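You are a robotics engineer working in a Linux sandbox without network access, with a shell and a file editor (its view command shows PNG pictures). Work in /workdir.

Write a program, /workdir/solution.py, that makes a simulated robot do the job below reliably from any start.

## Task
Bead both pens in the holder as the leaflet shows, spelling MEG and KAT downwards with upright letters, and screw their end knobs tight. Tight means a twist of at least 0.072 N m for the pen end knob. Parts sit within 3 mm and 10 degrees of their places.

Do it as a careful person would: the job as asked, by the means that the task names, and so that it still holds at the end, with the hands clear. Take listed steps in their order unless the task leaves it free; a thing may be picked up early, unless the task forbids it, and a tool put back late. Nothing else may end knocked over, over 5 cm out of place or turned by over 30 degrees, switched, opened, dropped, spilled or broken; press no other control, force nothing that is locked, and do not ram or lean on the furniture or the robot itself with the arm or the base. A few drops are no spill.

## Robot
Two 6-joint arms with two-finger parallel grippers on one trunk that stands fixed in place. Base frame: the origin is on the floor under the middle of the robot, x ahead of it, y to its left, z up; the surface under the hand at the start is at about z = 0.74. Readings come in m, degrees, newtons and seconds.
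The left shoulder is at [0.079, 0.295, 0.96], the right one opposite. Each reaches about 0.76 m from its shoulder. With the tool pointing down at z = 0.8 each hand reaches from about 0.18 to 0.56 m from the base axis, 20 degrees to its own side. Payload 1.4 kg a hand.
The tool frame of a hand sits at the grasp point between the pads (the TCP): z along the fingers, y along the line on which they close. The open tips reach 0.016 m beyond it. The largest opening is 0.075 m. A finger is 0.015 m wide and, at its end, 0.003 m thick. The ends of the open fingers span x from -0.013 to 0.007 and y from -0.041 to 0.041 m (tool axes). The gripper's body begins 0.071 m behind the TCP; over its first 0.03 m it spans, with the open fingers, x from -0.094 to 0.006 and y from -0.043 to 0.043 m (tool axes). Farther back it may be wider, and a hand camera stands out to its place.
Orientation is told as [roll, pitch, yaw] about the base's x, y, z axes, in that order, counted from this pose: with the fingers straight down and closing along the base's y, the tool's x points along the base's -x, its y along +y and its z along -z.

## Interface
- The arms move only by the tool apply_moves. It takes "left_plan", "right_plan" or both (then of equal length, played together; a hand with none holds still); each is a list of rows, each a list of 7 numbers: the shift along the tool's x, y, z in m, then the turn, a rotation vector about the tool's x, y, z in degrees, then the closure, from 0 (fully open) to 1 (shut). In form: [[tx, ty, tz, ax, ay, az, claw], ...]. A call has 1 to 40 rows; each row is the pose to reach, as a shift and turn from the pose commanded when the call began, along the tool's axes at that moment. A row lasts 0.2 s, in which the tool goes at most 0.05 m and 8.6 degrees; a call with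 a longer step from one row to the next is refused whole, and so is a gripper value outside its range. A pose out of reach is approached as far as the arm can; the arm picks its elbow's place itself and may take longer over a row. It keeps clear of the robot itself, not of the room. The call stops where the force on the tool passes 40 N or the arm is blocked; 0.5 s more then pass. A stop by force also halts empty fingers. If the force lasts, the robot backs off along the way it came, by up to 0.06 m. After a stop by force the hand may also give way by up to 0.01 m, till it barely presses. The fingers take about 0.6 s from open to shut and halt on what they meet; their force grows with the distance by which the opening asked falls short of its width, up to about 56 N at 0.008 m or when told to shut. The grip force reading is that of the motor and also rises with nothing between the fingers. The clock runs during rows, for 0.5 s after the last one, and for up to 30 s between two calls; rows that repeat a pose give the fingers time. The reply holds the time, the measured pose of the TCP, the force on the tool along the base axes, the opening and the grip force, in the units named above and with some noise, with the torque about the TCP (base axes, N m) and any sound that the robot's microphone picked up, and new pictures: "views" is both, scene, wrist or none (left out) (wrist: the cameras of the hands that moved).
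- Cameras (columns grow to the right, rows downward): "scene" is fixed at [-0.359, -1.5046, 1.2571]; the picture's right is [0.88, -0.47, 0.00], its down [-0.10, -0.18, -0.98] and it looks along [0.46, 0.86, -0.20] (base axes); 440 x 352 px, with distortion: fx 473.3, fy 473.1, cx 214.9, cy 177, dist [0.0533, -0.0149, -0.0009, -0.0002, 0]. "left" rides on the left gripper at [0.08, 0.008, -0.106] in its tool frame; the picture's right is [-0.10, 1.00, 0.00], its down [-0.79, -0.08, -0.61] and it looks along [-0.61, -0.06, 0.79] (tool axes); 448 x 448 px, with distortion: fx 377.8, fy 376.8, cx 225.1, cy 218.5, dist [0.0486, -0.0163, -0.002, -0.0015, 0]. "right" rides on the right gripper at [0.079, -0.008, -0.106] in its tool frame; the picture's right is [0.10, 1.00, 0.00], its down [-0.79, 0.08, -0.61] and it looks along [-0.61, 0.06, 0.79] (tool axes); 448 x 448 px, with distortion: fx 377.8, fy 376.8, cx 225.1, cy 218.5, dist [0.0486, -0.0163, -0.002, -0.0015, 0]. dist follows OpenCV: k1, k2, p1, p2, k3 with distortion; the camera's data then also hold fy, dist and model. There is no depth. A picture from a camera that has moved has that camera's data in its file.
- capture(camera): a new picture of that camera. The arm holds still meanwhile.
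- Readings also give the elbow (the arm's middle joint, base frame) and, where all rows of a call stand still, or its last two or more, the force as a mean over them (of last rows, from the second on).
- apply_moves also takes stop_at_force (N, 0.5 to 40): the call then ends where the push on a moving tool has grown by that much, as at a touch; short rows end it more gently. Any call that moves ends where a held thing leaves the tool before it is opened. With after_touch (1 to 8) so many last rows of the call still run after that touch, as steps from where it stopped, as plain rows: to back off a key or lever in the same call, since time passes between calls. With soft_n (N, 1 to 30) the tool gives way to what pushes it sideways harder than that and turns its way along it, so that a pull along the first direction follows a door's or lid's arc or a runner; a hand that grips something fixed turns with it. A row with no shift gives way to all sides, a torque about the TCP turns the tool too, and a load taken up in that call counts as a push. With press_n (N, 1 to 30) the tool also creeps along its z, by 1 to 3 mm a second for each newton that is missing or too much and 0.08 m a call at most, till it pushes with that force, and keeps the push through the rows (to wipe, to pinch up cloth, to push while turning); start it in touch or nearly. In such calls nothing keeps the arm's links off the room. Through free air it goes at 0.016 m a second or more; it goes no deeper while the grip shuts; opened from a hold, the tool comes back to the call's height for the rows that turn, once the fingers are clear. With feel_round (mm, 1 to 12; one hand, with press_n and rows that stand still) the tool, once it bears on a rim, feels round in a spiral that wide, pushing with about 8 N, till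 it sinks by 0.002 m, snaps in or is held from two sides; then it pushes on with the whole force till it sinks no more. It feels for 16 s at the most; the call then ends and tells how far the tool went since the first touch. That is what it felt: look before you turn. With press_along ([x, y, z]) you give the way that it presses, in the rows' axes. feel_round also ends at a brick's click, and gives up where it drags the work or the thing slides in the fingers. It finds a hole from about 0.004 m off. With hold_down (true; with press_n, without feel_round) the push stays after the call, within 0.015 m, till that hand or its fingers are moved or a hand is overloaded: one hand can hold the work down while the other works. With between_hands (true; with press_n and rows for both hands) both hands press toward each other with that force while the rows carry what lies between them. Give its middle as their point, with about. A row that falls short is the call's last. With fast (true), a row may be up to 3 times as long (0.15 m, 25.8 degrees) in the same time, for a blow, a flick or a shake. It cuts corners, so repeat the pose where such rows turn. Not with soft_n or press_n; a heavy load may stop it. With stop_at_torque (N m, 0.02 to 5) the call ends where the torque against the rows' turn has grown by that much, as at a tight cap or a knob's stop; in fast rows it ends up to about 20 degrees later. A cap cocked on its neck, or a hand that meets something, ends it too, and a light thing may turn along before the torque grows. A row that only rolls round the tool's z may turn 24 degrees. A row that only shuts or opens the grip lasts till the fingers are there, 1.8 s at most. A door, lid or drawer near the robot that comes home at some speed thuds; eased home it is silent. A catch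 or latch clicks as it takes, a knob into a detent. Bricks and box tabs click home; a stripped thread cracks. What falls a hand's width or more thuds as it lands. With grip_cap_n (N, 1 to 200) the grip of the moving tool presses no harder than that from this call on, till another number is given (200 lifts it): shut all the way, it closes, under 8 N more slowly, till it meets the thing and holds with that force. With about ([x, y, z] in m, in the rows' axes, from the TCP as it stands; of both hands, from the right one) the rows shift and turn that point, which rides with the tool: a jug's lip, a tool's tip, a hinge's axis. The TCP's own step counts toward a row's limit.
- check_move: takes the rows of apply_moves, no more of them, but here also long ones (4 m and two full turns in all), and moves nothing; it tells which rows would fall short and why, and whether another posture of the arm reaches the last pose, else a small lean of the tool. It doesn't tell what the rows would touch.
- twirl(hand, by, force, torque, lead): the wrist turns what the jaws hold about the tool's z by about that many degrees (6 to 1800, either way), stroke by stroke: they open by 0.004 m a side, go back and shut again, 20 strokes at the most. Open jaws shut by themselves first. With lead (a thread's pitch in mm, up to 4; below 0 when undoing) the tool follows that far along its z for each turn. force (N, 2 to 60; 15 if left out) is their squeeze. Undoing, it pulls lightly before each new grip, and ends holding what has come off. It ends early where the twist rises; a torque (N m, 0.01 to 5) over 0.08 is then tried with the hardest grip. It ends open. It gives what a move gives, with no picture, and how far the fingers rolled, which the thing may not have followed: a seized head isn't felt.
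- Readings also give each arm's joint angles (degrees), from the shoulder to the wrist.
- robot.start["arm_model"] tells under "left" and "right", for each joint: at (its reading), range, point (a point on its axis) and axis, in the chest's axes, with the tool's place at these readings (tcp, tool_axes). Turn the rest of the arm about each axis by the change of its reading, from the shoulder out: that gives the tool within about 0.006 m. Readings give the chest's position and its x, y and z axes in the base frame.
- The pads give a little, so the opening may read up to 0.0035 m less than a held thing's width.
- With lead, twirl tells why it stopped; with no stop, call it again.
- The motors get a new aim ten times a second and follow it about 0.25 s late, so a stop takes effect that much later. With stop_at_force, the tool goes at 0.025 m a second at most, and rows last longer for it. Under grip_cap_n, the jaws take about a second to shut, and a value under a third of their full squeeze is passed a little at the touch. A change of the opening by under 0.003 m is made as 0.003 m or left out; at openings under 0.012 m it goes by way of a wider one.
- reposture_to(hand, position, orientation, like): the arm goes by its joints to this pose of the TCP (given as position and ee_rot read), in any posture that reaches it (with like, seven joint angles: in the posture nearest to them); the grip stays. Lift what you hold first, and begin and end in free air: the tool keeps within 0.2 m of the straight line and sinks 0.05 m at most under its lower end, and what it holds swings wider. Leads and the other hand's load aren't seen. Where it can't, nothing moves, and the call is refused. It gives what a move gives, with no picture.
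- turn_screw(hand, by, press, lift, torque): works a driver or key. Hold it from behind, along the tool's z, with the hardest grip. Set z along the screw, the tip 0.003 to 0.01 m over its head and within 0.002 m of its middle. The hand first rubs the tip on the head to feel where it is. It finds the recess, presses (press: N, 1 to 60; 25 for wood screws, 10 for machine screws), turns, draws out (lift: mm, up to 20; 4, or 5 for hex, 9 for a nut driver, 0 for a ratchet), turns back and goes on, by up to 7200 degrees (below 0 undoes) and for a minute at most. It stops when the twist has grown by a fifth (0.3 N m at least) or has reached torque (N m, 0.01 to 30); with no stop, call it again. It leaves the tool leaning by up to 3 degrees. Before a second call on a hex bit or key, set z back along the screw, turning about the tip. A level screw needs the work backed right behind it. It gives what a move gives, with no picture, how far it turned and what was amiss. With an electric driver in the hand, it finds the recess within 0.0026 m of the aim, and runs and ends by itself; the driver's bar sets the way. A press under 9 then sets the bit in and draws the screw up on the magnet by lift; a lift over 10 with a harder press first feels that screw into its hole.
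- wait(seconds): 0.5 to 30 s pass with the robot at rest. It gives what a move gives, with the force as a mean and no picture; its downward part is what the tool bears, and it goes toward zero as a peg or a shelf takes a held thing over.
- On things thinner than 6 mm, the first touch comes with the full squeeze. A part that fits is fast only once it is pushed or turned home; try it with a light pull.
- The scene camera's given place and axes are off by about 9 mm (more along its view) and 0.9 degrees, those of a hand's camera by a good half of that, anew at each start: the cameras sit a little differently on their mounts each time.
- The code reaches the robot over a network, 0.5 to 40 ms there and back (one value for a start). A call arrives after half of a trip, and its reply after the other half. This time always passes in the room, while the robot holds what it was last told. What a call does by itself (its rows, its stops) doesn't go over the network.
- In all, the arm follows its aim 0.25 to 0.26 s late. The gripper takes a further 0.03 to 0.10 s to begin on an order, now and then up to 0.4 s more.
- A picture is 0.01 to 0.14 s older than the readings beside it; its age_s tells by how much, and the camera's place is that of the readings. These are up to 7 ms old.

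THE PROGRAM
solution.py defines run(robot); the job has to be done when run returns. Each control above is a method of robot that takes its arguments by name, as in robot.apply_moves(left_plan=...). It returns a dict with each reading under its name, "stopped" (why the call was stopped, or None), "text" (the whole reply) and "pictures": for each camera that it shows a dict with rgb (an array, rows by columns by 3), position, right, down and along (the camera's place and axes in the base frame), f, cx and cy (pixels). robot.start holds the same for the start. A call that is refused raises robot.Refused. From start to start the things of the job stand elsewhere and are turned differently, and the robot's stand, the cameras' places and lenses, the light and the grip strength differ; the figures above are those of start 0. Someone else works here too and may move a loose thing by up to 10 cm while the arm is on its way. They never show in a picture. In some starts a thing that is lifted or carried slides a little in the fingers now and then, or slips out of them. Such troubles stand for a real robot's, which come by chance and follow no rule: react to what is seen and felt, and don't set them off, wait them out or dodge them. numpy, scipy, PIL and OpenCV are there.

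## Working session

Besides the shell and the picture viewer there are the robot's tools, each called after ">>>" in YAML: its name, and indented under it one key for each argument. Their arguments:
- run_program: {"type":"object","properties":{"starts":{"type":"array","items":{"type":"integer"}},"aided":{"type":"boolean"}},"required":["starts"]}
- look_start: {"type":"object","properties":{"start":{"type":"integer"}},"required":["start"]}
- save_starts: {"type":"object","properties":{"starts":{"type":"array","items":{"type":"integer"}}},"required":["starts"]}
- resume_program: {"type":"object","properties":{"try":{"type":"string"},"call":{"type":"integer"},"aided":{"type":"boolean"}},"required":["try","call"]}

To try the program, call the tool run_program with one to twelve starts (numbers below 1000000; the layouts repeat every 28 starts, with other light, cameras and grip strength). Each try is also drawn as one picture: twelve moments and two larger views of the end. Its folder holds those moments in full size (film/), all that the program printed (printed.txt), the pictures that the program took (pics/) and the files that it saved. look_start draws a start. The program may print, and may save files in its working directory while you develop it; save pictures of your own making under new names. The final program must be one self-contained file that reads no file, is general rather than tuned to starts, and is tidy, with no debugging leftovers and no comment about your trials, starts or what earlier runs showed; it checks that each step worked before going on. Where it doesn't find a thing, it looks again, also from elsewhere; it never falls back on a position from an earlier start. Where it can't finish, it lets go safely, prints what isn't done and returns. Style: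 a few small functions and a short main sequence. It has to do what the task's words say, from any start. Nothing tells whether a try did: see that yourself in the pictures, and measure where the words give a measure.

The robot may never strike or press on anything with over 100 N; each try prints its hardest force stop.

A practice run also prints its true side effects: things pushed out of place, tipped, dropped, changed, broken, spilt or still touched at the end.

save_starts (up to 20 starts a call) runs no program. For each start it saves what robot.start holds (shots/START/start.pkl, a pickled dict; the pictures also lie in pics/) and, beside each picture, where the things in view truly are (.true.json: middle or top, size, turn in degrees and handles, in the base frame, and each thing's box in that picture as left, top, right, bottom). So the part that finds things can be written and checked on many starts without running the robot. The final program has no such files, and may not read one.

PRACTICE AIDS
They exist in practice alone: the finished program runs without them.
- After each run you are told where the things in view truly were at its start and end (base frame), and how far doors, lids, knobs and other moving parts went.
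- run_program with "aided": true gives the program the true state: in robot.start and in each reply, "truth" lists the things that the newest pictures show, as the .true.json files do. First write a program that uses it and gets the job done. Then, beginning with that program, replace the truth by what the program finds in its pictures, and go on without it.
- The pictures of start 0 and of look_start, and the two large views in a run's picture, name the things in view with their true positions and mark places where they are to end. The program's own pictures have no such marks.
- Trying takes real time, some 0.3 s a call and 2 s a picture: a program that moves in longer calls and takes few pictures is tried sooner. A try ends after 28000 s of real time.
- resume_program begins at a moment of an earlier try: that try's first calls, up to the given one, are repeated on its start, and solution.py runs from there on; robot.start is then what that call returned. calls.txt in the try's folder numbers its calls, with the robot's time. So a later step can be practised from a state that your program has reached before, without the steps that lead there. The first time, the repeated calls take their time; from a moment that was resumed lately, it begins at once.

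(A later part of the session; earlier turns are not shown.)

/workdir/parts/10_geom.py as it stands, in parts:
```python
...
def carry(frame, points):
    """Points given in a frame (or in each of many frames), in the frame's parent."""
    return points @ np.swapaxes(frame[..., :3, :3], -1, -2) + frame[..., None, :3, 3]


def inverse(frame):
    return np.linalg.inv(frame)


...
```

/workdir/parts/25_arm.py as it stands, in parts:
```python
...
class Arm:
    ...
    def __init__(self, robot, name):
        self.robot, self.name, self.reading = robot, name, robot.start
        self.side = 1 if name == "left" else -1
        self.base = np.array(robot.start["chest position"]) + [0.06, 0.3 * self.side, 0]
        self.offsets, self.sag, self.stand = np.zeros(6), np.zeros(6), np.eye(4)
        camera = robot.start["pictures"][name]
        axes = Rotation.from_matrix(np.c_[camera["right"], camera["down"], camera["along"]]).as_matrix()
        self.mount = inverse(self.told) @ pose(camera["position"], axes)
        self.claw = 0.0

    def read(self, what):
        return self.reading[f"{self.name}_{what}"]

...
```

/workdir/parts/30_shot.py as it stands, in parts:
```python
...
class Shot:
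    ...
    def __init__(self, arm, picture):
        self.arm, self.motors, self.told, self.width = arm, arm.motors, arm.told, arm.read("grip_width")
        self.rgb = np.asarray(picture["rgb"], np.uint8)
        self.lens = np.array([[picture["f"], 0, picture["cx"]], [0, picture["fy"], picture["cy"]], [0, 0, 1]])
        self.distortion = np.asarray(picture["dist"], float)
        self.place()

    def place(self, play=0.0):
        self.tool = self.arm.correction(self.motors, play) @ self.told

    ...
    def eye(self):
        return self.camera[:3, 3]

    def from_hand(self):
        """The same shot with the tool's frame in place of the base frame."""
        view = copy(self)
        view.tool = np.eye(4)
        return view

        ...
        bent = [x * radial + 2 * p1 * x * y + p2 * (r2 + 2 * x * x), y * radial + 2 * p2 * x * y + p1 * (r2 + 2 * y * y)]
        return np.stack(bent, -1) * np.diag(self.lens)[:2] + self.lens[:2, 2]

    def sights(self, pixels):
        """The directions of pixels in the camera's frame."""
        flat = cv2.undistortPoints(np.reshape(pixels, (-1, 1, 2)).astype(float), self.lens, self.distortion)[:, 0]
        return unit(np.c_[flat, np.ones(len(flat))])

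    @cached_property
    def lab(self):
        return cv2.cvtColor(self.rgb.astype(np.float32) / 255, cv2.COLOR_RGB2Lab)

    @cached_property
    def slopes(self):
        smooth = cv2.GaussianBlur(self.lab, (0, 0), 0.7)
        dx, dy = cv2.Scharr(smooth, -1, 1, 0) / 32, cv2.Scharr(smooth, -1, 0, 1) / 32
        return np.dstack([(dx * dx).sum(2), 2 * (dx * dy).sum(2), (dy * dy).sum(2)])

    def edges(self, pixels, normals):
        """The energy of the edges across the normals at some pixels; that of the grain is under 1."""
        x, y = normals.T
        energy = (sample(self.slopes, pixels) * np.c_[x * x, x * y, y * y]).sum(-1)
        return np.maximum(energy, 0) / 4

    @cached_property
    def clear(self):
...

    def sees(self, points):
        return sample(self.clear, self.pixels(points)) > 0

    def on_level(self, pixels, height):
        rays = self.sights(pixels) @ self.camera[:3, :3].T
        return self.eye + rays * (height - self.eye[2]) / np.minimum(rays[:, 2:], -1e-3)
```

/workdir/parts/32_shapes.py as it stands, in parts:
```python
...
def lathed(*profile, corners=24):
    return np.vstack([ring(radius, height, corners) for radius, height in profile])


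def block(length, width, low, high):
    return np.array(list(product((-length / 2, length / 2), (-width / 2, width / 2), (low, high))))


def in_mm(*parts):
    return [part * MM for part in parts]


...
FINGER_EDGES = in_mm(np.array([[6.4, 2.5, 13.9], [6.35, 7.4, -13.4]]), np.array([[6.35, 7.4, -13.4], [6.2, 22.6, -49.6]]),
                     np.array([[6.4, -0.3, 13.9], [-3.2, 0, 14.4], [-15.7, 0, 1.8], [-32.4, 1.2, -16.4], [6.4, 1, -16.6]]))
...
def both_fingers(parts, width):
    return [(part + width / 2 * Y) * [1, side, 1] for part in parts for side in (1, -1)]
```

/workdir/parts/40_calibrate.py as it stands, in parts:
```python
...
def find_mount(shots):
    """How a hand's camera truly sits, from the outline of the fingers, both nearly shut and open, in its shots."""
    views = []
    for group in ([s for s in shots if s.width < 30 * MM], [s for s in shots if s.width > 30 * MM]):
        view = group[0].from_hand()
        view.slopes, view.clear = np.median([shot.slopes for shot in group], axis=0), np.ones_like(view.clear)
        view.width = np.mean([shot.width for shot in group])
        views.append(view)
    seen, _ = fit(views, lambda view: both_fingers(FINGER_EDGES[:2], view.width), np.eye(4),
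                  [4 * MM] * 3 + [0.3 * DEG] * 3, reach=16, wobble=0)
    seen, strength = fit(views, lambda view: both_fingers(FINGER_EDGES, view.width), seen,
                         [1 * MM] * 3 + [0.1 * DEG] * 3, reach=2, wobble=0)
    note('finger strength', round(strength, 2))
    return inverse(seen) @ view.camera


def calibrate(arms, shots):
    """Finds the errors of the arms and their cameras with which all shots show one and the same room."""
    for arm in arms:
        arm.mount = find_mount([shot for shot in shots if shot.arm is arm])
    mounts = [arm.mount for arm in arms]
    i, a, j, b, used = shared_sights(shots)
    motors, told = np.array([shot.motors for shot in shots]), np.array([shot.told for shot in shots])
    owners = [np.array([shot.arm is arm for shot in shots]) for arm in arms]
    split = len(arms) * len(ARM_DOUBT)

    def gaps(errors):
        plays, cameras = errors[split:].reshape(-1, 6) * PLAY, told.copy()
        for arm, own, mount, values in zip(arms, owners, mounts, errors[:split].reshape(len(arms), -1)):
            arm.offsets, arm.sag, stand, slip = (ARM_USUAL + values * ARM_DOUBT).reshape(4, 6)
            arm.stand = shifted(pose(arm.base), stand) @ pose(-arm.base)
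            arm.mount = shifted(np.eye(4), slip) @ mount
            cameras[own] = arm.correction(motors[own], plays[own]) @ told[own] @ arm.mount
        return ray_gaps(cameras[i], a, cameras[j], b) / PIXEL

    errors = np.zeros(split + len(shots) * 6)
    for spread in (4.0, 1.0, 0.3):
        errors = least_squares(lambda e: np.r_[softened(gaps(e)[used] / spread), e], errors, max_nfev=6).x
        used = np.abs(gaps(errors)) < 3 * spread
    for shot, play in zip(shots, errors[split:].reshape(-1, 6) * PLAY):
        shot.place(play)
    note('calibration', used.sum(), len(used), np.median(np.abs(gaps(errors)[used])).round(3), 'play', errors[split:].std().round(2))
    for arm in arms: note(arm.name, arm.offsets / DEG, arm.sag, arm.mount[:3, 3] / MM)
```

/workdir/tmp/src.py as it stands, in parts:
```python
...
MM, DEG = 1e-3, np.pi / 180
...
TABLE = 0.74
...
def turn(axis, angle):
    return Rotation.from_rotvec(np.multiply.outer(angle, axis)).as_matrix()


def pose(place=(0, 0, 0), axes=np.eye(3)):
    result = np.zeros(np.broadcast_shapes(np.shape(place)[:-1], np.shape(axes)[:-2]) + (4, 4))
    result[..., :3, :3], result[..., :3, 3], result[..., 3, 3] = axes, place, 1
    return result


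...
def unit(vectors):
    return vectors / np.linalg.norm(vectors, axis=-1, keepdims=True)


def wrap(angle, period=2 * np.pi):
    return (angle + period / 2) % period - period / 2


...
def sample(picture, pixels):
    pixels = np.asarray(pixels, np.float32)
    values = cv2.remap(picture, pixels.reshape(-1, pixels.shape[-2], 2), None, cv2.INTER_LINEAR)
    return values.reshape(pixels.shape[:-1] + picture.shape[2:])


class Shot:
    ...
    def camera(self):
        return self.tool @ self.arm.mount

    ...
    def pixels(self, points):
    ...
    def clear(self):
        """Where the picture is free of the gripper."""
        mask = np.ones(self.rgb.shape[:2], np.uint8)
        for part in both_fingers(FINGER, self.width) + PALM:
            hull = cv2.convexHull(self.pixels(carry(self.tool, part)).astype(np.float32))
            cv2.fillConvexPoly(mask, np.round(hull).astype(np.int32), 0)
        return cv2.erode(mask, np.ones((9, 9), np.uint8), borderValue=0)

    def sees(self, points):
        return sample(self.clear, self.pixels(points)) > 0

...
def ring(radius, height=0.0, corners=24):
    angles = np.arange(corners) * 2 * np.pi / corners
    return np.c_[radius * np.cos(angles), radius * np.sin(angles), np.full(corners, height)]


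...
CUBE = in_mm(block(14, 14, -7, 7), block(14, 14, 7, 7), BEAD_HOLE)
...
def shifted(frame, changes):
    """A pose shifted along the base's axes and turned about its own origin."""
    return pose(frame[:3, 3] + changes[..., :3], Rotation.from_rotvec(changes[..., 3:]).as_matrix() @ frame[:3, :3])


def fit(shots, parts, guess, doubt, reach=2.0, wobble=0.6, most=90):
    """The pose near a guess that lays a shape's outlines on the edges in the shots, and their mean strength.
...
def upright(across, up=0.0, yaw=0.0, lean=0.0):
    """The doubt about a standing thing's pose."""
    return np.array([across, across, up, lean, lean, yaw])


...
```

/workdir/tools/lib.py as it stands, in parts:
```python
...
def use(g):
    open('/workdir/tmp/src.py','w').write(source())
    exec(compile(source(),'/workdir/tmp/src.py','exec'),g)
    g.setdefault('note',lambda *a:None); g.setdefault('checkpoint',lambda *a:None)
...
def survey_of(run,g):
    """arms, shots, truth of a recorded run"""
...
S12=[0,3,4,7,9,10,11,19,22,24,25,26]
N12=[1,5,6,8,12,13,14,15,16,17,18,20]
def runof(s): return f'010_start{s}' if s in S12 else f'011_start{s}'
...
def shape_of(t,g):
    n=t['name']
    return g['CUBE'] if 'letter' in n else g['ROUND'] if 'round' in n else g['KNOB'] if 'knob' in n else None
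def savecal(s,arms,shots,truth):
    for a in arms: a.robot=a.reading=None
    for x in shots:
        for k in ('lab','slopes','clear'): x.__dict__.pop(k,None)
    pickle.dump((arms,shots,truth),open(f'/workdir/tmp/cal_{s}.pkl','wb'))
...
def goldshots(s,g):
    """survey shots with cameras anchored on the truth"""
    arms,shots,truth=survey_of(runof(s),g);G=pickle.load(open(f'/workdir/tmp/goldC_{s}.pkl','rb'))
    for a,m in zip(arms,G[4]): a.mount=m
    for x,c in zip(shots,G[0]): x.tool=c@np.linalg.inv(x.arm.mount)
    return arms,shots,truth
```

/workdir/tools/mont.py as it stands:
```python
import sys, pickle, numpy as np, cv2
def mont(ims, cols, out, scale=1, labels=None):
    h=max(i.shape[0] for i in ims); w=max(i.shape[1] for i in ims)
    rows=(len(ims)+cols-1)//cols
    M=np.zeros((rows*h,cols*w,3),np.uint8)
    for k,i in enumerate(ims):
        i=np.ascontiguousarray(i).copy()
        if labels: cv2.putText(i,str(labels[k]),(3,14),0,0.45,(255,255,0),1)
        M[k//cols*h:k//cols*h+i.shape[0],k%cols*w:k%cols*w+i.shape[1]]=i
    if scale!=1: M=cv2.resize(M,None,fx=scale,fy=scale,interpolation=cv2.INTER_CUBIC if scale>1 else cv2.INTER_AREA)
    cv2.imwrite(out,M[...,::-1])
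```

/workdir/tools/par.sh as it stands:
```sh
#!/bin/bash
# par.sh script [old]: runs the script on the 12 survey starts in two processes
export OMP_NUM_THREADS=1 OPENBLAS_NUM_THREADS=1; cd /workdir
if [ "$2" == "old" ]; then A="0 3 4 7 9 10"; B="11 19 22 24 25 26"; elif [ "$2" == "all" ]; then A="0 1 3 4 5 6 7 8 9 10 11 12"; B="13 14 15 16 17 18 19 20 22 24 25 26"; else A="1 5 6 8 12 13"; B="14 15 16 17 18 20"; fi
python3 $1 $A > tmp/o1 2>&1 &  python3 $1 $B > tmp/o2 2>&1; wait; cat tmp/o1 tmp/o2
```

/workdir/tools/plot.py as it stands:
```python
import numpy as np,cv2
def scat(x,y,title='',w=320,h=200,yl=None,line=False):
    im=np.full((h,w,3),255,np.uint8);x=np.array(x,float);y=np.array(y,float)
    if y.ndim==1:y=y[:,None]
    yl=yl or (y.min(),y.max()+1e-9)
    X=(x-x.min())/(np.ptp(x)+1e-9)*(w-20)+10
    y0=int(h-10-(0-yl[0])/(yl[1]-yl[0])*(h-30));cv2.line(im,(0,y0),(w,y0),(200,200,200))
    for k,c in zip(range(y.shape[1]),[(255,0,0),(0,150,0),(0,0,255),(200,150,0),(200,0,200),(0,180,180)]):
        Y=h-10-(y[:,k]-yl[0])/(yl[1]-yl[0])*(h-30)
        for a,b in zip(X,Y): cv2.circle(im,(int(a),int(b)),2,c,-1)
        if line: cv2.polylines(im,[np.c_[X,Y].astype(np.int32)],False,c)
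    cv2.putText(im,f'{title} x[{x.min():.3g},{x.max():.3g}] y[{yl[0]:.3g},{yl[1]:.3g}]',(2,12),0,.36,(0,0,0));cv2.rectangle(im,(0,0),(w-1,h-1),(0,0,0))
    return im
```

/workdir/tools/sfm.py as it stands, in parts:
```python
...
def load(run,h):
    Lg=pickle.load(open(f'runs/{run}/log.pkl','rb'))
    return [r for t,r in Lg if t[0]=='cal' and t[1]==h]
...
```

View /workdir/tmp/a.png

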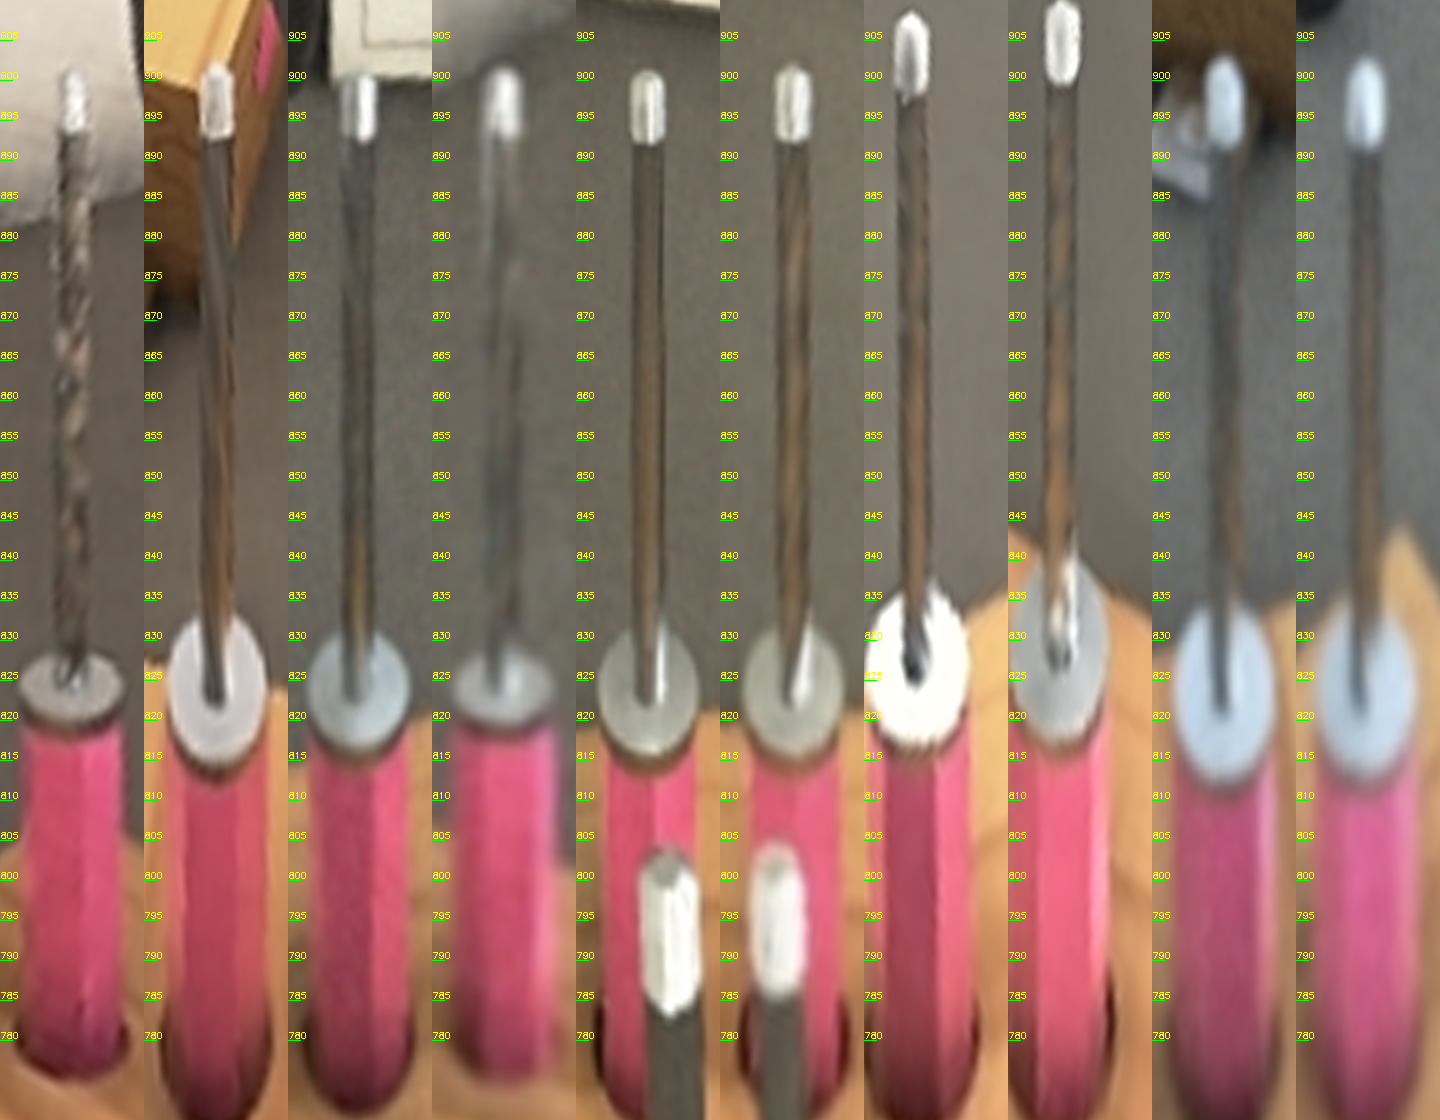

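```bash
cd /workdir
cat > tools/t20.py <<'E'
from lib import *
use(globals())
rows=[]
names=['red','yellow','green','orange','purple','blue','pink']
best={n:[[] for _ in range(5)] for n in names}
for s in N12:
    arms,shots,truth=goldshots(s,globals())
    for t in truth:
        if 'letter' not in t['name']: continue
        c=np.array(t['centre']);f=pose(c,turn(Z,t['yaw']*DEG))
        own=[x for x in shots if x.sees(c[None])[0] and np.linalg.norm(x.eye-c)<.45]
        if len(own)<3: continue
        f,_=fit(own,CUBE,f,upright(1*MM,1*MM,3*DEG))
        u=np.linspace(-8,8,64)*MM
        for k in range(5):
            n=f[:3,:3]@(turn(Z,k*90*DEG)@X if k<4 else Z);up=Z if k<4 else f[:3,0];r=np.cross(up,n)
            G=f[:3,3]+7*MM*n-u[:,None,None]*up+u[None,:,None]*r
            for x in own:
                d=x.eye-c;q=unit(d)@n/np.linalg.norm(d)
                best[t['name'].split()[0]][k].append((q,cv2.remap(x.rgb,x.pixels(G).astype(np.float32),None,cv2.INTER_CUBIC)))
ims=[]
for n in names:
    for k in range(5):
        b=sorted(best[n][k],key=lambda x:-x[0])
        ims+= [b[0][1],b[2][1]]
mont(ims,10,'tmp/a.png',scale=2)
E
python3 tools/t20.py
```

```text
(no output)
```

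View /workdir/tmp/a.png

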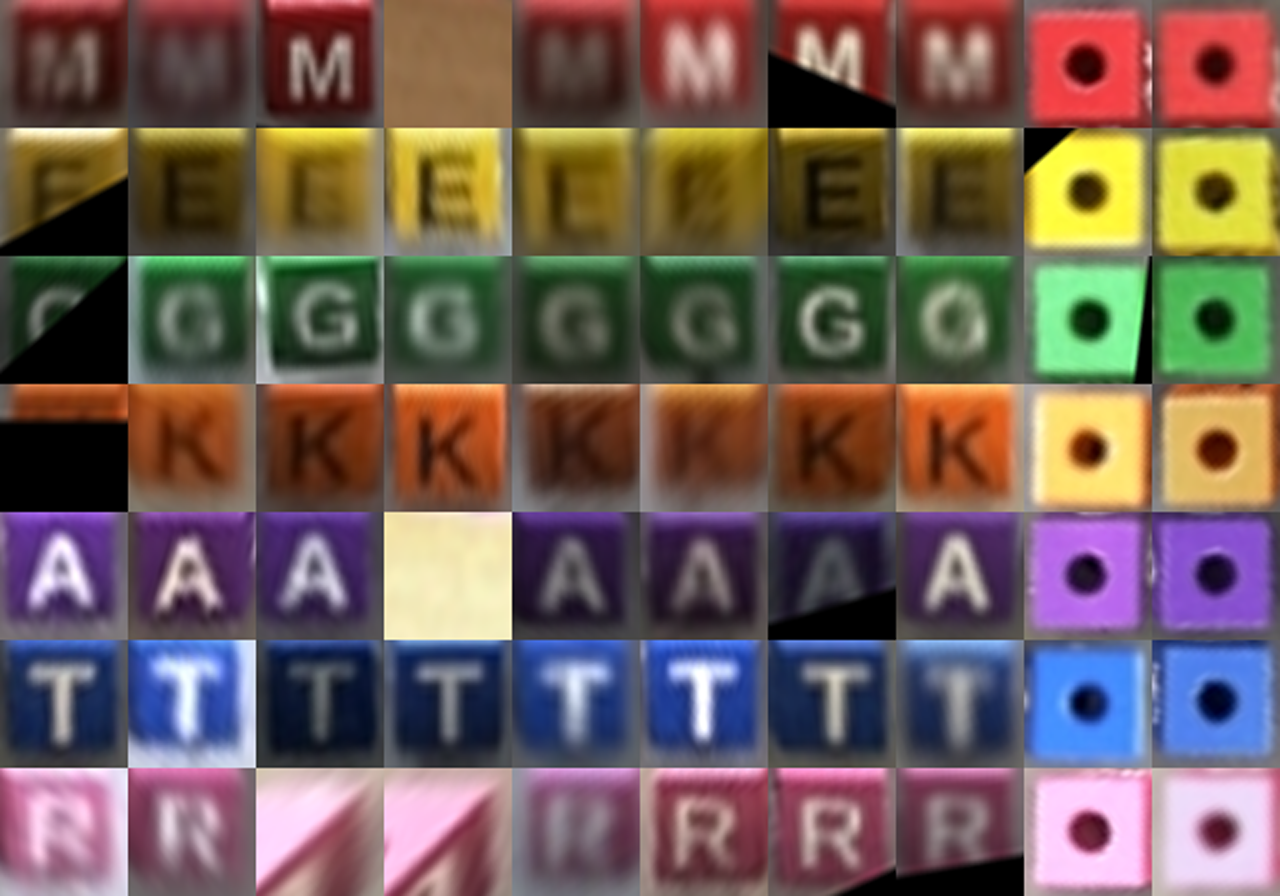

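```bash
cd /workdir; cat > tools/t21.py <<'E'
from lib import *
use(globals())
out=[]
for s in map(int,sys.argv[1:]):
    if s in N12: arms,shots,truth=goldshots(s,globals())
    else: continue
    for a in arms:
        v=np.vstack([x.rgb[::4,::4][x.clear[::4,::4]>0] for x in shots if x.arm is a])+1.
        a.balance=1/np.median(v/v.mean(1,keepdims=True),0)
    for t in truth:
        if shape_of(t,globals()) is None and not t['name'].endswith(' pen'): continue
        c=np.array(t['centre'])
        if t['name'].endswith(' pen'): c[2]=.8
        own=[x for x in shots if x.sees(c[None])[0] and np.linalg.norm(x.eye-c)<.5]
        disc=np.vstack([ring(r*MM,0,12) for r in (2,3.5,5)]);P=[];Q=[]
        for x in own:
            P.append(sample(x.rgb,x.pixels(c+disc@x.camera[:3,:3].T))*x.arm.balance)
            Q.append(np.median(x.rgb[x.clear>0]))
        P=np.array(P);rel=(P.mean(2)/np.array(Q)[:,None]).ravel();P=P.reshape(-1,3)
        hsv=cv2.cvtColor((P[None]/255).astype(np.float32),cv2.COLOR_RGB2HSV)[0]
        sat=(P.max(1)-P.min(1))/(P.max(1)+20)
        good=(P.max(1)<245)&(sat>=np.median(sat))
        h=hsv[good,0];h0=np.degrees(np.angle(np.exp(1j*np.radians(h)).sum()));h=h0+np.median(wrap(h-h0,360))
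        print(f"{t['name']:20s} {s:2d} n={len(own):2d} hue {h:5.0f} sat {np.median(sat):.2f} {np.percentile(sat,75):.2f} rel {np.percentile(rel,[25,50,75]).round(2)}")
E
tools/par.sh tools/t21.py | sort > tmp/o; python3 - <<'E'
import collections,numpy as np,re
D=collections.defaultdict(list)
for l in open('/workdir/tmp/o'):
    D[l[:20]].append([float(x) for x in re.findall(r'-?\d+\.?\d*',l[20:])][1:])
for k,v in D.items():
    v=np.array(v);print(k,v.min(0),v.max(0))
E
```

```text
black round bead     [ 3.0e+00 -1.4e+02  5.0e-02  8.0e-02  2.1e-01  3.0e-01  4.6e-01] [12.   29.    0.12  0.33  0.31  0.5   0.85]
blue letter bead     [   4.   -142.      0.31    0.47    0.57    0.93    1.13] [  13.   -135.      0.67    0.7     0.78    1.15    1.53]
green letter bead    [  4.   130.     0.26   0.38   0.46   0.66   0.9 ] [ 10.   138.     0.52   0.55   0.71   1.12   1.38]
orange letter bead   [ 4.   19.    0.33  0.43  0.43  0.93  1.18] [12.   32.    0.65  0.72  0.88  1.3   1.68]
pen end knob         [ 5.00e+00 -1.53e+02  2.00e-02  3.00e-02  8.00e-01  1.08e+00  1.37e+00] [12.   34.    0.11  0.15  1.19  1.62  1.99]
pink letter bead     [  8.   -36.     0.19   0.28   0.82   1.14   1.5 ] [ 13.   -25.     0.38   0.43   1.12   1.46   1.9 ]
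pink pen             [  4.   -23.     0.46   0.5    0.79   0.85   1.01] [  9.   -16.     0.51   0.53   1.07   1.26   1.46]
purple letter bead   [  4.   -97.     0.31   0.43   0.54   0.83   1.14] [ 14.   -88.     0.52   0.56   0.8    1.1    1.49]
red letter bead      [ 7.   -2.    0.46  0.55  0.44  0.66  0.92] [12.    0.    0.63  0.65  0.7   1.04  1.36]
teal pen             [   4.   -180.      0.41    0.5     0.58    0.65    0.75] [  9.   180.     0.6    0.65   0.81   0.85   0.97]
teal round bead      [   5.   -177.      0.6     0.63    0.54    0.76    1.05] [  13.   -173.      0.64    0.67    0.76    1.02    1.26]
white round bead     [ 5.00e+00 -1.60e+02  1.00e-02  1.00e-02  1.13e+00  1.35e+00  1.47e+00] [13.   82.    0.1   0.13  1.7   2.01  2.36]
yellow letter bead   [ 4.   44.    0.27  0.5   0.46  0.97  1.39] [12.   51.    0.66  0.74  0.93  1.53  1.72]
```

```bash
cd /workdir; cat > tools/t22.py <<'E'
from lib import *
use(globals())
for s in range(28):
    T={}
    for f in glob.glob(f'shots/{s}/**/*.true.json',recursive=True):
        d=json.load(open(f));d=d if isinstance(d,list) else d.get('things',d)
        for t in d: T[(t['name'],tuple(t['centre']))]=t
    T=list(T.values());b=[t for t in T if t['name']=='bead peg board'][0]
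    out=[]
    small=[t for t in T if shape_of(t,globals()) is not None]
    for t in small:
        q=turn(Z,-b['yaw']*DEG)@(np.array(t['centre'])-b['centre']);d=np.linalg.norm(np.maximum(np.abs(q[:2])-.076,0))
        if d==0: out.append(f"{t['name'].split()[0]}{'K' if 'knob' in t['name'] else ''}@({q[0]*1e3:.0f},{q[1]*1e3:.0f},{t['centre'][2]*1e3:.0f})")
        elif d<.04: out.append(f"{t['name'].split()[0]}:{d*1e3:.0f}")
    D=[np.linalg.norm(np.array(a['centre'])-c['centre']) for a,c in combinations(small,2)]
    print(s,len(small),np.round(b['centre'][:2],2),'mind',round(min(D)*1e3),' '.join(out))
E
python3 tools/t22.py
```

```text
Traceback (most recent call last):
  File "/workdir/tools/t22.py", line 8, in <module>
    T=list(T.values());b=[t for t in T if t['name']=='bead peg board'][0]
                         ~~~~~~~~~~~~~~~~~~~~~~~~~~~~~~~~~~~~~~~~~~~~~^^^
IndexError: list index out of range
```

```bash
cd /workdir; ls shots/0 shots/0/*; head -c 400 $(ls shots/0/*.true.json shots/0/*/*.true.json 2>/dev/null | head -1); sed -i "s#glob.glob(f'shots#glob.glob(f'/workdir/shots#; s#b=\[t for t in T if t\['name'\]=='bead peg board'\]\[0\]#b=([t for t in T if t['name']=='bead peg board']+[None])[0]\n    if b is None: print(s,len(T));continue#" tools/t22.py; python3 tools/t22.py
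```

```text
shots/0/start.pkl

shots/0:
pics
start.pkl

shots/0/pics:
000_left.json
000_left.png
000_left.true.json
000_right.json
000_right.png
000_right.true.json
000_scene.json
000_scene.png
000_scene.true.json
{"time_s": 0.0, "things": [{"name": "pink pen", "centre": [0.516, 0.257, 0.823], "size": [0.011, 0.013, 0.155], "yaw": -96.0, "tilt": 0, "foot_top_z": [0.746, 0.901], "box": [254, 241, 276, 347]}, {"name": "white round bead", "centre": [0.706, 0.102, 0.747], "size": [0.017, 0.017, 0.014], "yaw": 161.0, "tilt": 0, "foot_top_z": [0.74, 0.754], "box": [146, 325, 159, 336]}, {"name": "yellow letter be0 16
1 16
2 16
3 16
4 16
5 16
6 16
7 16
8 16
9 16
10 16
11 16
12 13 [ 0.54 -0.14] mind 44 penK@(18,-48,756) teal@(-18,-19,755)
13 16
14 16
15 16
16 16
17 16
18 16
19 16
20 16
21 16
22 16
23 13 [ 0.51 -0.2 ] mind 52 penK@(57,-57,756) teal@(-19,-19,755)
24 16
25 16
26 16
27 16
```

```bash
cd /workdir; cat > tools/t22.py <<'E'
from lib import *
use(globals())
for s in sorted(S12+N12):
    L=pickle.load(open(f'/workdir/runs/{runof(s)}/log.pkl','rb'));T={}
    for n,k,r in L:
        for t in r.get('truth',[]): T[(t['name'],tuple(np.round(t['centre'],2)))]=t
    T=list(T.values());b=[t for t in T if t['name']=='bead peg board'][0]
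    out=[]
    small=[t for t in T if shape_of(t,globals()) is not None]
    for t in small:
        q=turn(Z,-b['yaw']*DEG)@(np.array(t['centre'])-b['centre']);d=np.linalg.norm(np.maximum(np.abs(q[:2])-.076,0))
        if d==0: out.append(f"{t['name'].split()[0]}{'K' if 'knob' in t['name'] else ''}@({q[0]*1e3:.0f},{q[1]*1e3:.0f},{t['centre'][2]*1e3:.0f})")
        elif d<.03: out.append(f"{t['name'].split()[0]}:{d*1e3:.0f}")
    D=[np.linalg.norm(np.array(a['centre'])-c['centre']) for a,c in combinations(small,2)]
    print(s,len(small),np.round(b['centre'][:2],2),'mind',round(min(D)*1e3),' '.join(out))
E
python3 tools/t22.py
```

```text
0 14 [ 0.56 -0.1 ] mind 43 penK@(57,-57,756) penK@(-57,-57,756) teal@(-19,-19,755) pink@(19,57,755)
1 14 [ 0.52 -0.14] mind 38 white@(-72,40,755) yellow@(19,-19,755) penK@(-67,-58,756) teal@(-19,-19,755) pink@(19,57,755)
3 14 [ 0.51 -0.1 ] mind 37 purple@(-38,37,755) teal@(-19,-19,755) pink@(19,57,755)
4 14 [ 0.49 -0.19] mind 28 green:14 yellow@(61,-29,755) penK@(-57,-57,756) penK@(57,-57,756) teal@(-19,-19,755) pink@(19,57,755)
5 14 [ 0.48 -0.16] mind 38 penK@(-58,-57,756) penK@(56,-58,756) teal@(-20,-19,755) pink@(19,57,755)
6 14 [ 0.51 -0.2 ] mind 42 orange:19 penK@(-57,-57,756) penK@(57,-57,756) teal@(-19,-19,755) pink@(19,57,755)
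7 14 [ 0.52 -0.03] mind 43 orange@(21,-1,755) penK@(-57,-57,756) penK@(57,-57,756) teal@(-18,-19,755) pink@(19,57,755)
8 14 [ 0.53 -0.15] mind 50 orange:27 penK@(-73,-49,756) penK@(57,-57,756) teal@(-19,-18,755) pink@(19,57,755)
9 14 [0.51 0.22] mind 37 yellow:24 black@(-23,26,755) orange:29 penK@(-57,-57,756) penK@(37,-71,756) teal@(-19,-19,755) pink@(18,57,755)
10 13 [ 0.6  -0.12] mind 30 penK@(11,-22,756) teal@(-19,-19,755)
11 14 [ 0.56 -0.06] mind 48 black@(-51,70,755) pen:24 penK@(57,-57,756) teal@(-19,-19,755) pink@(19,57,755)
12 14 [ 0.54 -0.14] mind 44 penK@(18,-48,756) teal@(-18,-19,755) pink@(19,57,755)
13 14 [ 0.52 -0.15] mind 30 orange@(70,-28,755) penK@(58,-56,756) teal@(-18,-19,755) pink@(19,58,755)
14 14 [ 0.49 -0.09] mind 38 green@(72,70,755) yellow:30 penK@(-57,-56,756) penK@(56,-57,756) teal@(-19,-19,755) pink@(19,57,755)
15 14 [ 0.51 -0.06] mind 51 orange@(57,19,755) teal@(-19,-19,755) pink@(19,57,755)
16 14 [ 0.51 -0.06] mind 37 blue@(60,55,755) penK@(45,-72,756) teal@(-19,-19,755) pink@(19,57,755)
17 14 [ 0.5  -0.14] mind 37 penK@(-57,-58,756) penK@(-19,-58,756) teal@(-19,-20,755) pink@(19,57,755)
18 14 [ 0.51 -0.1 ] mind 38 green:27 blue@(-0,-67,755) penK@(56,-70,756) teal@(-19,-19,755) pink@(19,57,755)
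19 14 [ 0.51 -0.2 ] mind 54 yellow:16 penK@(-57,-57,756) penK@(57,-57,756) teal@(-19,-19,755) pink@(19,57,755)
20 14 [ 0.51 -0.2 ] mind 44 green@(68,45,755) yellow:20 red:26 penK@(-57,-57,756) penK@(57,-57,756) teal@(-19,-19,755) pink@(19,57,755)
22 14 [ 0.51 -0.16] mind 39 yellow@(16,-45,755) blue@(57,-18,755) orange@(75,49,755) penK@(-74,-33,756) penK@(57,-57,756) teal@(-19,-19,755) pink@(19,57,755)
24 14 [ 0.51 -0.16] mind 81 black:24 penK@(57,-57,756) teal@(-19,-19,755) pink@(19,57,755)
25 14 [ 0.54 -0.05] mind 32 white@(25,-58,756) penK@(-57,-57,756) penK@(57,-57,756) teal@(-19,-19,755) pink@(19,57,755)
26 14 [ 0.53 -0.1 ] mind 39 orange:13 penK@(-57,-57,756) penK@(57,-58,756) teal@(-18,-19,755) pink@(20,57,755)
```

```bash
cd /workdir; python3 - <<'E'
import re
p='parts/30_shot.py';s=open(p).read()
s=s.replace('''    @cached_property
    def lab(self):
        return cv2.cvtColor(self.rgb.astype(np.float32) / 255, cv2.COLOR_RGB2Lab)
''','''    @cached_property
    def lab(self):
        return cv2.cvtColor(np.float32(self.rgb * self.arm.balance / 255), cv2.COLOR_RGB2Lab)

    @cached_property
    def oddness(self):
        """How much each pixel differs from its wider surroundings."""
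        usual = cv2.cvtColor(np.float32(cv2.medianBlur(self.rgb, 51) * self.arm.balance / 255), cv2.COLOR_RGB2Lab)
        return cv2.GaussianBlur(np.minimum(np.linalg.norm(self.lab - usual, axis=-1), 30), (0, 0), 2.5)
''')
s=s.replace('''    def sees(self, points):
        return sample(self.clear, self.pixels(points)) > 0
''','''    def sees(self, points):
        seen = sample(self.clear, self.pixels(points)) > 0
        for box in self.screens:
            seen &= ~box.hides(points, self.eye)
        return seen
''')
s=s.replace('''        view.tool = np.eye(4)
''','''        view.tool, view.screens = np.eye(4), []
''')
s=s.replace('''        self.distortion = np.asarray(picture["dist"], float)
''','''        self.distortion, self.screens = np.asarray(picture["dist"], float), arm.screens
''')
open(p,'w').write(s)
p='parts/25_arm.py';s=open(p).read()
s=s.replace('''        self.claw = 0.0
''','''        self.claw, self.balance, self.screens = 0.0, np.ones(3), []
''')
open(p,'w').write(s)
p='parts/40_calibrate.py';s=open(p).read()
s=s.replace('''        arm.mount = find_mount([shot for shot in shots if shot.arm is arm])
''','''        own = [shot for shot in shots if shot.arm is arm]
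        colours = np.vstack([shot.rgb[::4, ::4][shot.clear[::4, ::4] > 0] for shot in own]) + 1.0
        arm.balance = 1 / np.median(colours / colours.mean(1, keepdims=True), axis=0)
        arm.mount = find_mount(own)
''')
open(p,'w').write(s)
p='parts/10_geom.py';s=open(p).read()
s=s.rstrip('\n')+'''


@dataclass
class Box:
    pose: np.ndarray
    half: np.ndarray

    def distance(self, points):
        beyond = np.abs((points - self.pose[:3, 3]) @ self.pose[:3, :3]) - self.half
        return np.linalg.norm(np.maximum(beyond, 0), axis=-1) + np.minimum(beyond.max(-1), 0)

    def hides(self, points, eye):
        start, rays = (eye - self.pose[:3, 3]) @ self.pose[:3, :3], (points - eye) @ self.pose[:3, :3] + 1e-12
        inner = np.sign(rays) * (self.half - 2 * MM)
        enters, leaves = ((-inner - start) / rays).max(-1), ((inner - start) / rays).min(-1)
        return (enters < np.minimum(leaves, 1)) & (leaves > 0)


def box_round(frame, parts):
    low, high = np.vstack(parts).min(0), np.vstack(parts).max(0)
    return Box(frame @ pose((low + high) / 2), (high - low) / 2)


'''
open(p,'w').write(s)
p='parts/32_shapes.py';s=open(p).read()
s=s.replace('''

FINGER_EDGES''','''
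# A pen has its origin at its foot; the blocks have theirs in the middle of their tops.
PEN_LENGTH, COLLAR = 155 * MM, 78 * MM
PEN = in_mm(lathed((6.35, 40), (6.35, 76), corners=6), ring(6.25, 78), lathed((2, 78), (2, 149)), lathed((2, 149), (2, 153.5), (1, 155)))
SOCKETS, RACK_HOLES = np.array([40 * Y, -40 * Y]) * MM, np.array([35 * Y, -35 * Y]) * MM
HOLDER = in_mm(block(50, 150, -45, 0), block(50, 150, 0, 0), *[ring(6.9, corners=6) + socket / MM for socket in SOCKETS])
RACK = in_mm(block(60, 130, -40, 0), block(60, 130, 0, 0))
BOARD = in_mm(block(152, 152, -8, 0), block(152, 152, 0, 0))

FINGER_EDGES''',1)
open(p,'w').write(s)
E
cat > parts/50_find.py <<'E'
# ---------------------------------------------------------------- finding things

CELL = 2 * MM
GRID = np.moveaxis(np.mgrid[0.12:0.86:CELL, -0.52:0.64:CELL, 0:1], 0, -1)[:, :, 0]
HUES = {"red": 0, "orange": 24, "yellow": 48, "green": 134, "teal": 184, "blue": 222, "purple": 268, "pink": 332}


def overhead(shots, layer, points):
    """The median of a layer of the pictures at some points; 0 where fewer than two shots see them."""
    values = np.sort([np.where(shot.sees(points), sample(layer(shot), shot.pixels(points)), np.nan) for shot in shots], 0)
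    count = np.isfinite(values).sum(0, keepdims=True)
    return np.where(count > 1, np.take_along_axis(values, np.maximum(count - 1, 0) // 2, 0), 0)[0].astype(np.float32)


def peaks(scores, apart, least):
    """The cells that score highest in their surroundings, best first."""
    smooth = cv2.GaussianBlur(scores, (0, 0), 0.7)
    cells = np.argwhere((smooth == cv2.dilate(smooth, np.ones((int(2 * apart / CELL) + 1,) * 2))) & (smooth > least))
    return sorted(map(tuple, cells), key=lambda cell: -smooth[cell])


def watching(shots, place, most=8):
    """The nearest shots that see a place."""
    around = place + ring(4 * MM, corners=4)
    return sorted((shot for shot in shots if shot.sees(around).all()), key=lambda shot: np.linalg.norm(shot.eye - place))[:most]


def colour_at(shots, place):
    """The name of the colour of a small thing, or grey."""
    disc = np.vstack([ring(radius * MM, corners=12) for radius in (2, 3.5, 5)])
    colours, light = [], []
    for shot in shots:
        seen = sample(shot.rgb, shot.pixels(place + disc @ shot.camera[:3, :3].T))
        colours.append(seen * shot.arm.balance)
        light.append(seen.mean(1) / np.median(shot.rgb[shot.clear > 0]))
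    colours = np.vstack(colours)
    fullness = np.ptp(colours, axis=1) / (colours.max(1) + 20)
    if np.percentile(fullness, 70) < 0.2:
        return "black" if np.median(light) < 0.65 else "grey"
    telling = colours[(fullness >= np.median(fullness)) & (colours.max(1) <= max(240, np.median(colours.max(1))))]
    hues = cv2.cvtColor(np.float32(telling[None]), cv2.COLOR_RGB2HSV)[0, :, 0]
    return min(HUES, key=lambda name: np.minimum(np.abs(wrap(hues - HUES[name], 360)), 30).sum())


def woodness(shot):
    _, red, yellow = np.moveaxis(shot.lab, -1, 0)
    return np.float32((yellow > 12) & (red > -0.3 * yellow) & (red < yellow))


def lightness(shot):
    return shot.lab[..., 0] - np.median(shot.lab[..., 0][shot.clear > 0])


def find_block(shots, shape, layer):
    """The pose of a block that stands out from the table in a layer of the pictures; its x points away from the robot."""
    size = np.ptp(shape[0], axis=0)
    points = GRID + (TABLE + size[2]) * Z
    seen = np.minimum(overhead(shots, layer, points), overhead(shots, layer, GRID + (TABLE + 5 * MM) * Z))
    yaws, scores = np.arange(-90, 90, 5) * DEG, []
    for yaw in yaws:
        beyond = Box(pose(axes=turn(Z, yaw)), size / 2).distance(GRID[:71, :71] * 2 - GRID[35, 35] * 2)
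        inside, outside = beyond < 0, (beyond > 2 * CELL) & (beyond < 6 * CELL)
        kernel = cv2.resize(inside / inside.sum() - outside / outside.sum(), (141, 141))
        scores.append(cv2.filter2D(seen, -1, kernel))
    found = []
    for cell in peaks(np.max(scores, 0), 40 * MM, 0)[:3]:
        guess, own = pose(points[cell], turn(Z, yaws[np.argmax(scores, 0)[cell]])), watching(shots, points[cell], 12)
        guess, _ = fit(own, shape, guess, upright(4 * MM, 5 * MM, 3 * DEG), reach=8)
        found.append(fit(own, shape, guess, upright(MM, MM, DEG, DEG)))
    note('block', size, [round(f[1], 2) for f in found])
    return max(found, key=lambda result: result[1])


def level(arms, shots, blocks):
    """Shifts and tips the calibration so that the tops of the blocks lie level at their heights; returns the change."""
    corners = np.vstack([carry(frame, shape[1]) for frame, shape in blocks])
    heights = np.concatenate([np.full(len(shape[1]), TABLE + np.ptp(shape[0][:, 2])) for _, shape in blocks])
    middle = corners.mean(0)
    rise, along_x, along_y = np.linalg.lstsq(np.c_[np.ones(len(corners)), (corners - middle)[:, :2]], heights - corners[:, 2], rcond=None)[0]
    change = shifted(pose(middle), np.array([0, 0, rise, along_y, -along_x, 0])) @ pose(-middle)
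    for arm in arms:
        arm.stand = change @ arm.stand
    for shot in shots:
        shot.tool = change @ shot.tool
    return change


E
cat > tools/t23.py <<'E'
from lib import *
import time
note=lambda *a: print(*a,end=' | ') if a[0]=='block' else None
use(globals())
for s in map(int,sys.argv[1:]):
    arms,shots,truth=survey_of(runof(s),globals())
    if s in S12:
        fm=find_mount
        def find_mount(own):
            view=own[0].from_hand();view.slopes,view.clear=np.median([x.slopes for x in own],axis=0),np.ones_like(view.clear)
            seen,_=fit([view],lambda v:both_fingers(FINGER_EDGES[:2],v.width),np.eye(4),[4*MM]*3+[.3*DEG]*3,reach=16,wobble=0)
            seen,_=fit([view],lambda v:both_fingers(FINGER_EDGES,v.width),seen,[1*MM]*3+[.1*DEG]*3,reach=2,wobble=0)
            return inverse(seen)@view.camera
    calibrate(arms,shots)
    if s in S12: find_mount=fm
    savecal(s,arms,shots,truth);print(s,'ok')
E
time tools/par.sh tools/t23.py all
```

```text
0 ok
1 ok
3 ok
Traceback (most recent call last):
  File "/workdir/tools/t23.py", line 14, in <module>
    calibrate(arms,shots)
    ~~~~~~~~~^^^^^^^^^^^^
  File "/workdir/tmp/src.py", line 485, in calibrate
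    i, a, j, b, used = shared_sights(shots)
                       ~~~~~~~~~~~~~^^^^^^^
  File "/workdir/tmp/src.py", line 448, in shared_sights
    raise Trouble("the pictures have too little in common to calibrate the arms")
Trouble: the pictures have too little in common to calibrate the arms
13 ok
14 ok
15 ok
16 ok
17 ok
18 ok
19 ok
20 ok
22 ok
24 ok
25 ok
26 ok
real	1m16.882s
user	1m39.786s
sys	0m1.285s
```

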